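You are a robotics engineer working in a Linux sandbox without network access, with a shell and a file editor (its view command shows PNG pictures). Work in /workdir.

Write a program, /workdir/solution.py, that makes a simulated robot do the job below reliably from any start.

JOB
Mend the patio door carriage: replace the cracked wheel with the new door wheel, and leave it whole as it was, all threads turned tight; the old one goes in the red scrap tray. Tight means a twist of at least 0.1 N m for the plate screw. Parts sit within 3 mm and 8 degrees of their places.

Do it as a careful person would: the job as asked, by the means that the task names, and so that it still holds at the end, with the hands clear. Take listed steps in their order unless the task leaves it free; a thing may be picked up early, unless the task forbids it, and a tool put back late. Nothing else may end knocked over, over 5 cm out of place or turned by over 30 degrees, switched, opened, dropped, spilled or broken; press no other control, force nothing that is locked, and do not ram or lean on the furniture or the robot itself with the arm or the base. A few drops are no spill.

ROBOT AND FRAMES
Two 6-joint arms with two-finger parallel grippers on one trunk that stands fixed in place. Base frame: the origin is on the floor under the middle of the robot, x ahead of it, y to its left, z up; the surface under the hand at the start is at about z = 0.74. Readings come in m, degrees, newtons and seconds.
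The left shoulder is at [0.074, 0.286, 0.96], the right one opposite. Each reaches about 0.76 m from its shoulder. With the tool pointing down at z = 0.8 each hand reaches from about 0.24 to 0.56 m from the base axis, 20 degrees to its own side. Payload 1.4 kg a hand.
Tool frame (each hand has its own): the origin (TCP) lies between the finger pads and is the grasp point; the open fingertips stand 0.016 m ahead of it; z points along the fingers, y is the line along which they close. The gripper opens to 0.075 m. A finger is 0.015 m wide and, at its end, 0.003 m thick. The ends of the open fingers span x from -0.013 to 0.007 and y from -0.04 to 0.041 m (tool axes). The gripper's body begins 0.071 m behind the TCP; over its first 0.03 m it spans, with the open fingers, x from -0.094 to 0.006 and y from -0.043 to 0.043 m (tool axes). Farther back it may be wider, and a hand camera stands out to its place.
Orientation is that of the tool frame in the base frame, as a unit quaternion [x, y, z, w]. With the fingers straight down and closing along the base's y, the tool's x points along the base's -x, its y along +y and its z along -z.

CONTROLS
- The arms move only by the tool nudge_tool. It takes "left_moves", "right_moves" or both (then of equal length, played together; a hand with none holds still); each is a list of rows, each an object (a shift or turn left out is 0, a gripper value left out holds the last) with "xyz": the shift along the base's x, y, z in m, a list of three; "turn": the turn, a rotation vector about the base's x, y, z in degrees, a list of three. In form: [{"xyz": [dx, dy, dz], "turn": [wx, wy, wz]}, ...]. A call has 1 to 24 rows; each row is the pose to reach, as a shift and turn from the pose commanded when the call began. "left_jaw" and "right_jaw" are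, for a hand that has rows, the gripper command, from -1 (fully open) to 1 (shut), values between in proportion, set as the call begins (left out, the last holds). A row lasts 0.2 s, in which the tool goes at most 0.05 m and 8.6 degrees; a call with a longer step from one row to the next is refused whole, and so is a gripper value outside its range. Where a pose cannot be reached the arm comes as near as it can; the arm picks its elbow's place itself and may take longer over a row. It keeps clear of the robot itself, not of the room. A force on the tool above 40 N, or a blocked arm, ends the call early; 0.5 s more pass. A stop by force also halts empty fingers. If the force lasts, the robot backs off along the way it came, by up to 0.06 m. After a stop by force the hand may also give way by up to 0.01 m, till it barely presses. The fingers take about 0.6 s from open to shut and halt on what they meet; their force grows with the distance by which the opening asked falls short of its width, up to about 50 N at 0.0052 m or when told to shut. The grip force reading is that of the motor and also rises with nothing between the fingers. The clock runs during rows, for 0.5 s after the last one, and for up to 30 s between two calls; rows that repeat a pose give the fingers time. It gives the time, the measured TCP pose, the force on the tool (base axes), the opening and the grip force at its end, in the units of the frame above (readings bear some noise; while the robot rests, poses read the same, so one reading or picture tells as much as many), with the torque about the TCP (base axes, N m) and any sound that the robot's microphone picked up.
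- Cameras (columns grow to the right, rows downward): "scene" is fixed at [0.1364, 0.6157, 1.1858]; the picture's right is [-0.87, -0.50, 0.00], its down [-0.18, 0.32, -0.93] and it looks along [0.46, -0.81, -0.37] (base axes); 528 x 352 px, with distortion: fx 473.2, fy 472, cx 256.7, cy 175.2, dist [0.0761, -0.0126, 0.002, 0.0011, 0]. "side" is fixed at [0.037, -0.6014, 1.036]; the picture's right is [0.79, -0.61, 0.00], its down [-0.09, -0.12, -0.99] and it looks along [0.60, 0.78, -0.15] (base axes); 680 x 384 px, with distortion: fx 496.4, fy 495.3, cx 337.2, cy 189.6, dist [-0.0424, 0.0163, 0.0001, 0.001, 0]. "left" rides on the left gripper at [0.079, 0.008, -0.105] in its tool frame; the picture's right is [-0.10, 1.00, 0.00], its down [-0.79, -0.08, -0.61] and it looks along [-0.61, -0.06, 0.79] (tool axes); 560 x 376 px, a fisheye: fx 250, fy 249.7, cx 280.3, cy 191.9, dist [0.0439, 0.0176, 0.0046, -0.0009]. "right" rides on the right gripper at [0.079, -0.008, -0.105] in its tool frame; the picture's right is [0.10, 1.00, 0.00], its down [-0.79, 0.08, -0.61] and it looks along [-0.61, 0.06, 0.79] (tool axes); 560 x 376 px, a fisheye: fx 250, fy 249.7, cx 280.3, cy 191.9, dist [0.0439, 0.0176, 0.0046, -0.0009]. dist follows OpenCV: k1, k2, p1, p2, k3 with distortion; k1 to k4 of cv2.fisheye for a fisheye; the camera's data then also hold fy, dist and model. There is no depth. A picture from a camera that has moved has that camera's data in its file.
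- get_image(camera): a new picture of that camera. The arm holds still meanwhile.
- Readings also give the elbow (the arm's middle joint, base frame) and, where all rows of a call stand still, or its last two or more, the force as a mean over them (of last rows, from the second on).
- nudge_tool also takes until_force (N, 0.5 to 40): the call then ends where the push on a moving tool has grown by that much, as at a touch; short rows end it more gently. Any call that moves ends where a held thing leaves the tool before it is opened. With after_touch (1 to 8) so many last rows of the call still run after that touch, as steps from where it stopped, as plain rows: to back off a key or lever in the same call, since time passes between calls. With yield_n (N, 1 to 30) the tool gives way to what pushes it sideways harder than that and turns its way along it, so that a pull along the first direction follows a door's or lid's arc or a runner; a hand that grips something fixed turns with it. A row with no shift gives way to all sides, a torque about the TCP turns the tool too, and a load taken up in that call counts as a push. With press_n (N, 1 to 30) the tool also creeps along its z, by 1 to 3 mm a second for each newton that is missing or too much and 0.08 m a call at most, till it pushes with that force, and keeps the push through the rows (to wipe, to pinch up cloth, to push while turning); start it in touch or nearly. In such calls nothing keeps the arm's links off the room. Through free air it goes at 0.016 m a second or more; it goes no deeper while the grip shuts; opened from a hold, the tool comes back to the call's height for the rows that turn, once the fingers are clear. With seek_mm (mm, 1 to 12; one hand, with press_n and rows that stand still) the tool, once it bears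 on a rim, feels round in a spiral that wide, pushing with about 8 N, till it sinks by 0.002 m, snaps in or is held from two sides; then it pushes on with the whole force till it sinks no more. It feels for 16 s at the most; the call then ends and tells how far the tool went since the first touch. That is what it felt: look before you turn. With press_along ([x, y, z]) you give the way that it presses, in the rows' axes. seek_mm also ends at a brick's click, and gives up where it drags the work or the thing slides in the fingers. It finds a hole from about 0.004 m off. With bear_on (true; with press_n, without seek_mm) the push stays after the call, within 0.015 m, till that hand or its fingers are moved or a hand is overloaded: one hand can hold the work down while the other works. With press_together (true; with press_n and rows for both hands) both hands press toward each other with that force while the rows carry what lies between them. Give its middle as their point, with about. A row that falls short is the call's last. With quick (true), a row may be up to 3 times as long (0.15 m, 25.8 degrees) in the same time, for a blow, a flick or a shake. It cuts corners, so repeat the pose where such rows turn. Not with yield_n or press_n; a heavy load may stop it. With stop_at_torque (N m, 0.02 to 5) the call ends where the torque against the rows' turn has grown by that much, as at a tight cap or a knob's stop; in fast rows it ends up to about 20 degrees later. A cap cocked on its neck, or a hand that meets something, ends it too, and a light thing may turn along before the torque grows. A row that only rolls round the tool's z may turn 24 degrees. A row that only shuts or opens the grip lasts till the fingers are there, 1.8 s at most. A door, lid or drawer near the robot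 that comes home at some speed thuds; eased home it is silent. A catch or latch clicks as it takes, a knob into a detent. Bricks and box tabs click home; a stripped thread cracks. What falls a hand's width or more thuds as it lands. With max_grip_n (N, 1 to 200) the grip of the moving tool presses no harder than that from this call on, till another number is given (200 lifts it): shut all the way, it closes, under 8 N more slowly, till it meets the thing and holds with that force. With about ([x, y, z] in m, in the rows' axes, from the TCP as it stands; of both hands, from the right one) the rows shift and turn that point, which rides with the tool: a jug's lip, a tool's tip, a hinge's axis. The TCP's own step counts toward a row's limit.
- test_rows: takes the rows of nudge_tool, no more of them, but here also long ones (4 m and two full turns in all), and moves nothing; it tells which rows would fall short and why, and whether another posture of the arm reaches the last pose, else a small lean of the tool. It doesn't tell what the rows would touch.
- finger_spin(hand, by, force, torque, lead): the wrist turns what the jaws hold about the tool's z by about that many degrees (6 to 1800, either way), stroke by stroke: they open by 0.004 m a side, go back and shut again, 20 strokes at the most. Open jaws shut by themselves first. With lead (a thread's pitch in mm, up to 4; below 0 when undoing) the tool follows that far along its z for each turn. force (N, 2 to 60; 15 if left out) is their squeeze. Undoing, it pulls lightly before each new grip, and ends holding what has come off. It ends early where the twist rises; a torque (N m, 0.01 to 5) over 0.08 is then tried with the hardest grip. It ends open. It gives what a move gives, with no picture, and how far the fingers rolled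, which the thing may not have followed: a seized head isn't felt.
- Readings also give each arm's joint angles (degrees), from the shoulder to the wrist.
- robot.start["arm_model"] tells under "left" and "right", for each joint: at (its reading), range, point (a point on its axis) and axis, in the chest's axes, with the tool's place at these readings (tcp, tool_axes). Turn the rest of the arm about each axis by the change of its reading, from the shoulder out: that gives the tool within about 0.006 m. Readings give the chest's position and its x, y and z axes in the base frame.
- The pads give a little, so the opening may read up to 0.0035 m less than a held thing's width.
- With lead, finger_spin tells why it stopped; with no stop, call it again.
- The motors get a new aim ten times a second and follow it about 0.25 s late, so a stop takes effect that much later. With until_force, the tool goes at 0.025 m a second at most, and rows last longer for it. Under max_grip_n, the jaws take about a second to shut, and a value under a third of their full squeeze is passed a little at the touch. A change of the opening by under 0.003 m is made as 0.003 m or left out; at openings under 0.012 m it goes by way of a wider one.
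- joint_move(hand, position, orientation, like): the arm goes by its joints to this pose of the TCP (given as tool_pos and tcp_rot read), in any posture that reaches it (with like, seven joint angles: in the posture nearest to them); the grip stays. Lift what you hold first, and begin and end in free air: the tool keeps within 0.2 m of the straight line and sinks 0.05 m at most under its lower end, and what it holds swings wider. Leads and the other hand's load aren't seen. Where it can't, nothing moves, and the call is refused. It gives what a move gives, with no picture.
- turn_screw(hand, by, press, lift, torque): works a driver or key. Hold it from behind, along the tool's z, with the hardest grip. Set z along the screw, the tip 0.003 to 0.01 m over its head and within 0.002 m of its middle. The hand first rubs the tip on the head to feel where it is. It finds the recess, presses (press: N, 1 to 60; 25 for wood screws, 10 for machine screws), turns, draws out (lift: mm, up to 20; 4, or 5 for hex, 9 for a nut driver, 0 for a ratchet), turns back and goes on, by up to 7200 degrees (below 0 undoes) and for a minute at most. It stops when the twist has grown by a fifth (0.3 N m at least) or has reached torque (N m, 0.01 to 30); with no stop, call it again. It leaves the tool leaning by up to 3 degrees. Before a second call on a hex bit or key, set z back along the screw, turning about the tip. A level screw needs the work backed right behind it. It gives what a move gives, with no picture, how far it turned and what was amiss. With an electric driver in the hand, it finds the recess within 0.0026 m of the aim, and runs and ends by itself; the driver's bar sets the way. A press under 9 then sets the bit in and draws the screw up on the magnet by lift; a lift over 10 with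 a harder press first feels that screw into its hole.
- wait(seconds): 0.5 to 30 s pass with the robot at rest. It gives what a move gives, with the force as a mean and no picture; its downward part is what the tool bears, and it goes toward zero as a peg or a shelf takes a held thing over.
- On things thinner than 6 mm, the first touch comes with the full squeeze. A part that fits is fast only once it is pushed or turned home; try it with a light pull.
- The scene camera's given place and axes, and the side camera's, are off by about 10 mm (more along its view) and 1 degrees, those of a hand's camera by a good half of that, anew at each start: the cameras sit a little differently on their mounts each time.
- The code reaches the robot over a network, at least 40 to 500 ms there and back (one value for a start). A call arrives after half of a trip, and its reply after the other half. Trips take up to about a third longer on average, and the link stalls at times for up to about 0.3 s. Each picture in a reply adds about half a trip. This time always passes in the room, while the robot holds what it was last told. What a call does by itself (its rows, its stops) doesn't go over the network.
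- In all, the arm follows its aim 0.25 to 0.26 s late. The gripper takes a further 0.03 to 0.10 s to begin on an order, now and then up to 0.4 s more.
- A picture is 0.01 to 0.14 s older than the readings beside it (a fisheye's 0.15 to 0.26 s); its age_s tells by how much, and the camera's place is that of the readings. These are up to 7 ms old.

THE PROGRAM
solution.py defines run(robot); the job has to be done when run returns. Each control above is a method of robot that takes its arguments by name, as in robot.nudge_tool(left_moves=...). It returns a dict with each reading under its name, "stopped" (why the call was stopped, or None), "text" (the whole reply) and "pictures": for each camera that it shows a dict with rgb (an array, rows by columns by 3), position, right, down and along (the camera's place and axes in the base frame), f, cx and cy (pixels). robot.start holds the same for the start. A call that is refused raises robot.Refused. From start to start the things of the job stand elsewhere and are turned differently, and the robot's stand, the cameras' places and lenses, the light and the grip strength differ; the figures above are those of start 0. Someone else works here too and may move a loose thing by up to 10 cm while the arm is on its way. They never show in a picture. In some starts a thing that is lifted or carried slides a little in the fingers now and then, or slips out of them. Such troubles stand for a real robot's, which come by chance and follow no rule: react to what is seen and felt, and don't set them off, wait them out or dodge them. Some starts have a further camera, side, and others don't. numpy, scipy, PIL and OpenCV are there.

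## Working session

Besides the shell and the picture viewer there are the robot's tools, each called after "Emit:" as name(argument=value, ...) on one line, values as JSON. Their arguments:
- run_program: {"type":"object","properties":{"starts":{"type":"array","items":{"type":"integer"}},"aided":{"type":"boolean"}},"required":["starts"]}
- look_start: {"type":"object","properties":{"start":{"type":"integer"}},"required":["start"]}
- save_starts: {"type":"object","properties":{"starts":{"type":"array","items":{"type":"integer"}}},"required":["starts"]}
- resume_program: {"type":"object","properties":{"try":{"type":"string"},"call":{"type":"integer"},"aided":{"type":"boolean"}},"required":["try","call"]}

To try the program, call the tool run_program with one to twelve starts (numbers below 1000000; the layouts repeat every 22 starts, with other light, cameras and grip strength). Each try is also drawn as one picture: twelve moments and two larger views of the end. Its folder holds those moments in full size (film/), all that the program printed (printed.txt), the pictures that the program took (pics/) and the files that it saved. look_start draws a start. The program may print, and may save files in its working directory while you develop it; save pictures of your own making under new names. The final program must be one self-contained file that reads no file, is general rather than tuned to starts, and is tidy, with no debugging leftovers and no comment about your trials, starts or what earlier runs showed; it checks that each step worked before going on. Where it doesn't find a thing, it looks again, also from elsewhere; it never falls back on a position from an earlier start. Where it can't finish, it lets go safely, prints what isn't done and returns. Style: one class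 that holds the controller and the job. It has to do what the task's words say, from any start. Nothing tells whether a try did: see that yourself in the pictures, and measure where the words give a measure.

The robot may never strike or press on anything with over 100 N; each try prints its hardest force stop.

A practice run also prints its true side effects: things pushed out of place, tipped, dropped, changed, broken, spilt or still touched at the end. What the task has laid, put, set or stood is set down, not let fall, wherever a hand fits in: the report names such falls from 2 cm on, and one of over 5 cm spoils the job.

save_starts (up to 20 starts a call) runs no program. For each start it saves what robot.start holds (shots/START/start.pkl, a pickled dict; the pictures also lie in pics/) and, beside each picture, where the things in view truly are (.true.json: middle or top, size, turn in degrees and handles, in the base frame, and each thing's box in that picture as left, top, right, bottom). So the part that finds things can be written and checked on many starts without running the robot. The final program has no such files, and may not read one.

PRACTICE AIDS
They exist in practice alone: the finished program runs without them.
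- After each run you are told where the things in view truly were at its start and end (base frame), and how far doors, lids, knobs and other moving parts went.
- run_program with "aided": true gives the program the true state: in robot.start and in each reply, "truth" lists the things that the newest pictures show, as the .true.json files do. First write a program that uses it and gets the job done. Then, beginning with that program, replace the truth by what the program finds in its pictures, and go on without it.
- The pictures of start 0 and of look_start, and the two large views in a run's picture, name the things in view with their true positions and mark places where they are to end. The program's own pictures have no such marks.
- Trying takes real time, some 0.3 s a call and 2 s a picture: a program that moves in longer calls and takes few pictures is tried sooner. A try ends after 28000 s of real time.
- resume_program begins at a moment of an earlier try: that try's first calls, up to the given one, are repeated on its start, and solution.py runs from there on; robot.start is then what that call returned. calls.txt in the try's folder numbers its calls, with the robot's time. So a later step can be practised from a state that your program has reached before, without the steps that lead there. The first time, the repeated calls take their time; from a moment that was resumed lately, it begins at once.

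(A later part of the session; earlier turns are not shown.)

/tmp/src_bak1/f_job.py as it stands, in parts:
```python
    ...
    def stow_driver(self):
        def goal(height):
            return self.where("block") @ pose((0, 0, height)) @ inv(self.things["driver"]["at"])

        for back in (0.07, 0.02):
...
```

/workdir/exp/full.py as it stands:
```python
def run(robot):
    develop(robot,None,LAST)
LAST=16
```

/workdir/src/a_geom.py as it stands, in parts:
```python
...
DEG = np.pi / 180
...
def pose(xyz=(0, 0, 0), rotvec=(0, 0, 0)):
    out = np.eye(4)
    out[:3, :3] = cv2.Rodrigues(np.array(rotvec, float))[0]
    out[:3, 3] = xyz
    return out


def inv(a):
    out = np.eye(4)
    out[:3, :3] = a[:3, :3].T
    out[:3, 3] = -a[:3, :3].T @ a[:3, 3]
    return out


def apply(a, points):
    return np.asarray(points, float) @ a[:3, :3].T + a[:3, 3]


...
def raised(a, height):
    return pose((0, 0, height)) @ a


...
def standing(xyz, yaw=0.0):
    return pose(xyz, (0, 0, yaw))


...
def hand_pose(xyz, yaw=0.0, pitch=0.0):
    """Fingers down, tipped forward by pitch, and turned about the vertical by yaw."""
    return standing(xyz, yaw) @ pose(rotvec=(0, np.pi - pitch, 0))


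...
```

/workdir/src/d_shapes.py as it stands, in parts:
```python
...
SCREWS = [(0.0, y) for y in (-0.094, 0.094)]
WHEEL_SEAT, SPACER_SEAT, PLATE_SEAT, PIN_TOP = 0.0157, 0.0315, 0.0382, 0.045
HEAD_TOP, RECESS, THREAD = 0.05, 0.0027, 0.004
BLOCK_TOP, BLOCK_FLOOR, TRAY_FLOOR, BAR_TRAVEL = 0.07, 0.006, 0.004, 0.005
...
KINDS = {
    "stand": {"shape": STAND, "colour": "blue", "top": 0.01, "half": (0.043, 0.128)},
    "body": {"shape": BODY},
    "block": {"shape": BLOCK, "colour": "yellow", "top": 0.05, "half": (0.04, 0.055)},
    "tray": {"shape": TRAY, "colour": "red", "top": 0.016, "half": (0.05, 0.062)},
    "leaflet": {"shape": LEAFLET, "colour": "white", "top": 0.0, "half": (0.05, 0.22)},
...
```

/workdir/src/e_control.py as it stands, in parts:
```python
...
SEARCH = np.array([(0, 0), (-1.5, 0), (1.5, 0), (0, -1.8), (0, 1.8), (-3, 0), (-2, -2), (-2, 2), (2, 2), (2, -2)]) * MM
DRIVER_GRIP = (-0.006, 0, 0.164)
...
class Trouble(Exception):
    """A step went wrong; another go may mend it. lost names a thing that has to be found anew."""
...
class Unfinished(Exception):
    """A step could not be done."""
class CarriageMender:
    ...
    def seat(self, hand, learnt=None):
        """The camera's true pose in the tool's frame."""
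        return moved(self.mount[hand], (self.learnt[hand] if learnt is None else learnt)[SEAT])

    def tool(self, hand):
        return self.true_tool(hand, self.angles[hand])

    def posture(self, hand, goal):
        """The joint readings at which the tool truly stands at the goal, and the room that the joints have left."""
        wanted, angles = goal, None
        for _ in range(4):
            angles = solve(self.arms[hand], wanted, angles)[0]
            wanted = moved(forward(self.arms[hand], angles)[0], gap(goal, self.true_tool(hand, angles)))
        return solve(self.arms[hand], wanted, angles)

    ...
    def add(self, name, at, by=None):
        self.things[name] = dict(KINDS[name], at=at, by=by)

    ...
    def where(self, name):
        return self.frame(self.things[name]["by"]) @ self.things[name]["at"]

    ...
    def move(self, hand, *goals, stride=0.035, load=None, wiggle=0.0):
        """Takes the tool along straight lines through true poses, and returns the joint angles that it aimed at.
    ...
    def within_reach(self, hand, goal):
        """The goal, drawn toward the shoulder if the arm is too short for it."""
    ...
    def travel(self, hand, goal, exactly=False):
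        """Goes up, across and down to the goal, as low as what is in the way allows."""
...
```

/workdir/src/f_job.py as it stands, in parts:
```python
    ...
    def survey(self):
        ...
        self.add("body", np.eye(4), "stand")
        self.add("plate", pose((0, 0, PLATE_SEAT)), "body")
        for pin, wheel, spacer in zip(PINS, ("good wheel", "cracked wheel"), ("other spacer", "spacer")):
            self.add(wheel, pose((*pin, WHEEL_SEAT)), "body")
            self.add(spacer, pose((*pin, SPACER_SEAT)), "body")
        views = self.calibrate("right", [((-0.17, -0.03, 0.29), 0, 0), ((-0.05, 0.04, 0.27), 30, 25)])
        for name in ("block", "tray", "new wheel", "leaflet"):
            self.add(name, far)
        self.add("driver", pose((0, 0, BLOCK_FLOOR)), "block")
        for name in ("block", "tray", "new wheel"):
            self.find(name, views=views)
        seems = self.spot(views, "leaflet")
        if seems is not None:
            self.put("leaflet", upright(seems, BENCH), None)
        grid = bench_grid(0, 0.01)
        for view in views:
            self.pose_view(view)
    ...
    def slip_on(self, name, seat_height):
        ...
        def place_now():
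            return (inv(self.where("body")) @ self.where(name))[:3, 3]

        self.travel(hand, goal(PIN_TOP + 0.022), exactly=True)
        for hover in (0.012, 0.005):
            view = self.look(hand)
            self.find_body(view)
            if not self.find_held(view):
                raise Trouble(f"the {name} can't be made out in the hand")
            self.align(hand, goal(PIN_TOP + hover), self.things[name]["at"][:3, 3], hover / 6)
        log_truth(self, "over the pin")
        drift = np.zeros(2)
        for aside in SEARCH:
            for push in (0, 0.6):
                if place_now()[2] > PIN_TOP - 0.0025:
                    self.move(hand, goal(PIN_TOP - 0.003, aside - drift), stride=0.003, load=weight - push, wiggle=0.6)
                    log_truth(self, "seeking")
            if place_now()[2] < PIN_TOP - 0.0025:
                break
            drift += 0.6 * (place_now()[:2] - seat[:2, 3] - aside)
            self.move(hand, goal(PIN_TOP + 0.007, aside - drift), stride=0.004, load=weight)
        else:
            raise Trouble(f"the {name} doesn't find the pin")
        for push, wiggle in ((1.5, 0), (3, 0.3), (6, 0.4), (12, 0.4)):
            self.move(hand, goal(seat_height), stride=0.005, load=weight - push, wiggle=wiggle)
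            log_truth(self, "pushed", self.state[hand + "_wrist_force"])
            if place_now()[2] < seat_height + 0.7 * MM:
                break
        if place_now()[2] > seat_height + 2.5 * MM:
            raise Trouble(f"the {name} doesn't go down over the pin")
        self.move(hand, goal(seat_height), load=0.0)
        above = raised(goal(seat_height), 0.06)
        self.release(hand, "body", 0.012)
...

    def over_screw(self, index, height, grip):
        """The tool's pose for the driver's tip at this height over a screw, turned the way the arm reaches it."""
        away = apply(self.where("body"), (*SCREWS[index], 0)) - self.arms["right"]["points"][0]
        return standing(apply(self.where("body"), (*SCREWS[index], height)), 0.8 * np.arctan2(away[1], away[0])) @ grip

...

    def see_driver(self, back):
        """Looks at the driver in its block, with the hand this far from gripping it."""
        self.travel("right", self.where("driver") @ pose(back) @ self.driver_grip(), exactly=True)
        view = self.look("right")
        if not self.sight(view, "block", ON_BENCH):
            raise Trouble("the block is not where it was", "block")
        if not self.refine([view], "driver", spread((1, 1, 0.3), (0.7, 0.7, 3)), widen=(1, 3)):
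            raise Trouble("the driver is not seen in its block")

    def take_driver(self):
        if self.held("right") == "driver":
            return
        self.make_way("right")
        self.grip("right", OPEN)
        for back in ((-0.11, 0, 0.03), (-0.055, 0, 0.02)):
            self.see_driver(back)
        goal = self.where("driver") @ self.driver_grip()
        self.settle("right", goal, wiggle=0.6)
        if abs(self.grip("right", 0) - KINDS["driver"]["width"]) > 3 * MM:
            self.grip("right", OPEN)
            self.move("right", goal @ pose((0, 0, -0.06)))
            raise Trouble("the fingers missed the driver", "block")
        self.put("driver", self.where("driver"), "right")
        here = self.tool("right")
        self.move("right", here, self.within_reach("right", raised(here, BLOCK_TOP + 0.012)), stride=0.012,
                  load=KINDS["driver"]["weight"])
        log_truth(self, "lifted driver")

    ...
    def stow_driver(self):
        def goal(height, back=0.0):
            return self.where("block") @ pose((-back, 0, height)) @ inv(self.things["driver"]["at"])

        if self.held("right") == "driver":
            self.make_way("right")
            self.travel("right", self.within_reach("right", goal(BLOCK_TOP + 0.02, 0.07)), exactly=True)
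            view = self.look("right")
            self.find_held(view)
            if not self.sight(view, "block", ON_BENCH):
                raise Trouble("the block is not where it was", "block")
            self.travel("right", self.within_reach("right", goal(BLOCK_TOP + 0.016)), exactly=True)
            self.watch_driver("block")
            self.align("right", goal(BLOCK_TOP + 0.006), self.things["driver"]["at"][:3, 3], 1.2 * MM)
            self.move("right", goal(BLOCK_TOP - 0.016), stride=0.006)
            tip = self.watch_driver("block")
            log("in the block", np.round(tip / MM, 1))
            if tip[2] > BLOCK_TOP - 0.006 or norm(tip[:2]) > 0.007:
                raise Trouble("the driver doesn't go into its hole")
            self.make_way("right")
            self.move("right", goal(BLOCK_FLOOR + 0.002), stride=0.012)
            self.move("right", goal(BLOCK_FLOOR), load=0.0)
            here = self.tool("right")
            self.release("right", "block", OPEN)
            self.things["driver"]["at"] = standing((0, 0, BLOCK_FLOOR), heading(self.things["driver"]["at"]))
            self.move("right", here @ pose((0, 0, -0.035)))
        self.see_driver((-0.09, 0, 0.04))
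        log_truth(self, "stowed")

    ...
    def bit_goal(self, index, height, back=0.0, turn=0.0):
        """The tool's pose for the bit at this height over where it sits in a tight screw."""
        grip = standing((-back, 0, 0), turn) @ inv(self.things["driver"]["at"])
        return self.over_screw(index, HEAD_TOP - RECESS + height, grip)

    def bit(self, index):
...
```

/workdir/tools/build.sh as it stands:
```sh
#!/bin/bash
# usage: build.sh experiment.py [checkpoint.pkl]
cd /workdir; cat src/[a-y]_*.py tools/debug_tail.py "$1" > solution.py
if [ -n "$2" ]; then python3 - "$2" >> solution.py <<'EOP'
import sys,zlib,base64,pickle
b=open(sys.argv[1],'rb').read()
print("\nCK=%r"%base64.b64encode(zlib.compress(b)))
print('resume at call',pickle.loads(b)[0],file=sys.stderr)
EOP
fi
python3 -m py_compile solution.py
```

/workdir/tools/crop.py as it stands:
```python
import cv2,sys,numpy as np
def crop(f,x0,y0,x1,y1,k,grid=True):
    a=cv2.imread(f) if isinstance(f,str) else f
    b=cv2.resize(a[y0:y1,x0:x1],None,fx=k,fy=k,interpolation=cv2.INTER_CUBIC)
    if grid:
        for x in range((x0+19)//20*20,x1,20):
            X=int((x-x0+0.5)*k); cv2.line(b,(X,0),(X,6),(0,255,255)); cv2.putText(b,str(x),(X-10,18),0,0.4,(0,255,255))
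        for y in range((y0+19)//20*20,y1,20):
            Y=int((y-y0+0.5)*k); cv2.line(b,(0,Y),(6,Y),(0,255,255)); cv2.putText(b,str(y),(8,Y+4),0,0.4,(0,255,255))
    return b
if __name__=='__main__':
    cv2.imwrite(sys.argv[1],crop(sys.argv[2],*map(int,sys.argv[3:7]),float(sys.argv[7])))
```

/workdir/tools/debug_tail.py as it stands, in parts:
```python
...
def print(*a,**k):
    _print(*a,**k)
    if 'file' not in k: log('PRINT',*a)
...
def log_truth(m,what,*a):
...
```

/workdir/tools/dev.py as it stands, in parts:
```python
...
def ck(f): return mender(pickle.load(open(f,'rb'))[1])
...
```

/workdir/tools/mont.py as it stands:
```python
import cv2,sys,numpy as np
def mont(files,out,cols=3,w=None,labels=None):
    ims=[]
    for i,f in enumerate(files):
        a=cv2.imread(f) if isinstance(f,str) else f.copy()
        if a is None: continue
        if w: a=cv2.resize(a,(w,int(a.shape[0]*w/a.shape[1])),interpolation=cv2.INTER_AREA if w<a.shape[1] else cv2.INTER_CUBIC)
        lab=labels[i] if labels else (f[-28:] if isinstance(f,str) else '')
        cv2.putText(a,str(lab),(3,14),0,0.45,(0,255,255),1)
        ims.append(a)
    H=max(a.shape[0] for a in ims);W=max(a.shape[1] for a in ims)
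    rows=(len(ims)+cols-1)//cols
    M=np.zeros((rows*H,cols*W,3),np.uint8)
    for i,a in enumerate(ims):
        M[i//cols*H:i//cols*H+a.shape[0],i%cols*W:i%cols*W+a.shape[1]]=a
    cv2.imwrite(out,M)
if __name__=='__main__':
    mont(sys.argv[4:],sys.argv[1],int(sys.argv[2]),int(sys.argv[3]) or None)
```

View /workdir/view/a.png

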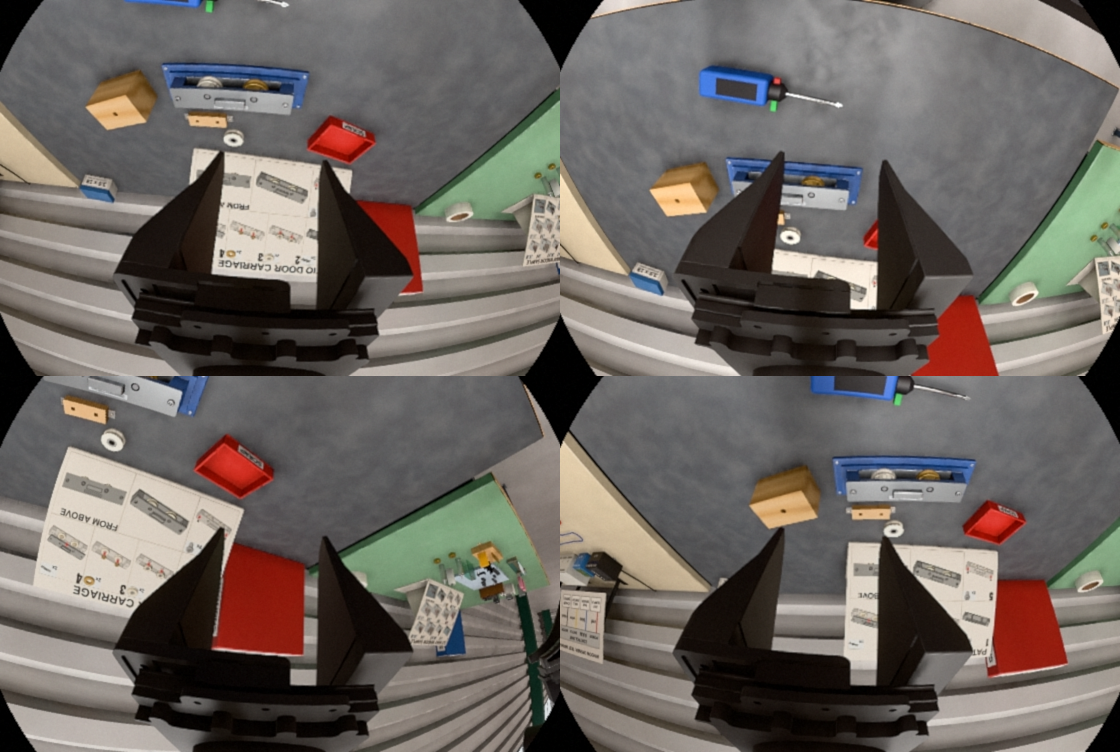

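```bash
cd /workdir && cat > /tmp/ed.py <<'EOP'
def sub(f,a,b,n=1):
    f='/workdir/src/'+f
    s=open(f).read(); assert s.count(a)>=1,(f,a)
    assert n!=1 or s.count(a)==1,(f,a,s.count(a))
    open(f,'w').write(s.replace(a,b))
def between(f,a,b,new):
    f='/workdir/src/'+f
    s=open(f).read(); assert s.count(a)==1,(a,s.count(a)); i=s.index(a); j=s.index(b,i)
    open(f,'w').write(s[:i]+new+s[j:])
EOP
cp /tmp/ed.py tools/ed.py; python3 - <<'EOP'
exec(open('/workdir/tools/ed.py').read())
between('f_job.py','''        drift = np.zeros(2)''','''        for push, wiggle in ((1.5, 0)''','''        drift = np.zeros(2)
        for count, aside in enumerate(SEARCH):
            if count:
                self.move(hand, goal(PIN_TOP + 0.007, aside - drift), stride=0.004, load=weight, wiggle=0.6)
            for push in (0, 0.6):
                if place_now()[2] > PIN_TOP - 0.0025:
                    self.move(hand, goal(PIN_TOP - 0.003, aside - drift), stride=0.003, load=weight - push, wiggle=0.6)
                    log_truth(self, "seeking")
            if place_now()[2] <= PIN_TOP - 0.0025:
                break
            drift += 0.6 * (place_now()[:2] - seat[:2, 3] - aside)
        else:
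            raise Trouble(f"the {name} doesn't find the pin")
''')
between('f_job.py','''    def over_screw(self''','''    def see_driver''','''    def over_screw(self, index, height):
        """The driver's pose with its tip at this height over a screw, turned the way the arm reaches it."""
        away = apply(self.where("body"), (*SCREWS[index], 0)) - self.arms["right"]["points"][0]
        return standing(apply(self.where("body"), (*SCREWS[index], height)), 0.8 * np.arctan2(away[1], away[0]))

    def in_block(self, height=BLOCK_FLOOR, back=0.0):
        """The driver's pose with its tip at this height in, or over, the block's hole."""
        return self.where("block") @ pose((-back, 0, height))

    def driver_grip(self):
        """The grip with the least pitch at which the arm reaches both the block and the screws with ease."""
        places = [self.in_block(), self.in_block(BLOCK_TOP), self.over_screw(0, 0.06), self.over_screw(1, 0.06)]
        for pitch in np.arange(28, 51, 2) * DEG:
            grip = hand_pose(DRIVER_GRIP, 0, pitch)
            room = self.room("right", *(at @ grip for at in places))
            if room > 5:
                break
        if room < 0:
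            raise Unfinished("the driver is out of reach")
        return grip

    def wield(self, at):
        """The tool's pose for the held driver at this pose, or leaning toward the robot if the arm is too short."""
        for lean in np.arange(0, 12.5, 1) * DEG:
            goal = at @ pose(rotvec=(0, -lean, 0)) @ inv(self.things["driver"]["at"])
            angles, room = self.posture("right", goal)
            if room > 2 or angles[2] > 24 * DEG:
                break
        return goal

''')
sub('f_job.py','''        here = self.tool("right")
        self.move("right", here, self.within_reach("right", raised(here, BLOCK_TOP + 0.012)), stride=0.012,
                  load=KINDS["driver"]["weight"])
''','''        clear = self.wield(raised(self.where("driver"), BLOCK_TOP + 0.012))
        self.move("right", self.tool("right"), clear, stride=0.012, load=KINDS["driver"]["weight"])
''')
sub('f_job.py','''        def goal(height, back=0.0):
            return self.where("block") @ pose((-back, 0, height)) @ inv(self.things["driver"]["at"])
''','''        def goal(height):
            return self.wield(self.in_block(height))
''')
sub('f_job.py','''self.travel("right", self.within_reach("right", goal(BLOCK_TOP + 0.02, 0.07)), exactly=True)''',
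'''self.travel("right", self.in_block(BLOCK_TOP + 0.02, 0.07) @ self.driver_grip(), exactly=True)''')
sub('f_job.py','''self.within_reach("right", goal(BLOCK_TOP + 0.016))''','''goal(BLOCK_TOP + 0.016)''')
sub('f_job.py','''        grip = standing((-back, 0, 0), turn) @ inv(self.things["driver"]["at"])
        return self.over_screw(index, HEAD_TOP - RECESS + height, grip)
''','''        return self.wield(self.over_screw(index, HEAD_TOP - RECESS + height) @ standing((-back, 0, 0), turn))
''')
sub('f_job.py','''        self.add("driver", pose((0, 0, BLOCK_FLOOR)), "block")''','''        self.add("driver", pose((0, 0, BLOCK_FLOOR)), "block")''')
EOP
cat > /tmp/t.py <<'EOP'
exec(open('/workdir/tools/dev.py').read())
for s in (1,3,4,5,6,17):
    m=ck(f'runs/028_start{s}/ck_01.pkl')
    g=m.driver_grip(); p=np.degrees(np.arccos(-g[2,2]))
    m.things['driver'].update(at=inv(g),by='right')
    out=[]
    for at in (m.in_block(BLOCK_TOP+0.018),m.over_screw(0,0.08),m.over_screw(1,0.08)):
        w=m.wield(at); out.append((round(np.degrees(np.arccos(-w[2,2]))-p),round(m.room('right',w),1)))
    print(s,round(p),out,m.room('right',m.in_block(BLOCK_TOP+0.02,0.07)@g))
EOP
python3 /tmp/t.py
```

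```text
1 28 [(0, np.float64(25.7)), (0, np.float64(30.8)), (0, np.float64(14.0))] 30.087563646712777
3 38 [(1, np.float64(3.6)), (0, np.float64(26.9)), (0, np.float64(24.8))] 21.358302972333835
4 28 [(0, np.float64(10.0)), (0, np.float64(23.9)), (0, np.float64(14.7))] 24.85165717501081
5 28 [(0, np.float64(26.0)), (0, np.float64(28.3)), (1, np.float64(3.1))] 29.622645752110245
6 28 [(0, np.float64(28.0)), (0, np.float64(29.0)), (1, np.float64(5.4))] 26.540246047243702
17 42 [(0, np.float64(2.9)), (0, np.float64(26.5)), (0, np.float64(31.9))] 21.973043451698185
```

```bash
cd /workdir && tools/build.sh exp/full.py && cat tools/sum.py
```

```text
import sys,re,glob
for r in sys.argv[1:]:
    for f in sorted(glob.glob(f'/workdir/runs/{r}*/log.txt')):
        L=open(f).read().split('\n'); step=''; out=[]; last=''
        for l in L:
            if l.startswith('#####'): step=l.split()[1]
            if l.startswith('=== checkpoint'): last=l[15:]
            if l.startswith('PRINT'): out.append(f'[{step}] '+l[6:].replace('Trying again: ','')[:90])
            if 'Unfinished' in l and ':' in l and 'raise' not in l or 'Error' in l: out.append('!! '+l[:150])
            if 'stopped in' in l and 'play' in l or 'out of reach' in l and 'play' in l: out.append(f'[{step}] ~'+l.split('0.0')[0].split()[1]+' '+re.search(r'(stopped in|out of reach).*',l)[0][:60])
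            if l.startswith('>> seated plate'): out.append('plate '+l[15:52])
            if l.startswith('      T ') and prev.startswith('>> seated plate'): out[-1]+=' '+' '.join(p[8:] for p in l[8:].split(' | ') if 'screw' in p)
            prev=l
        print(f.split('/')[-2],'last ck',last); 
        for o in out: print('    ',o)
```

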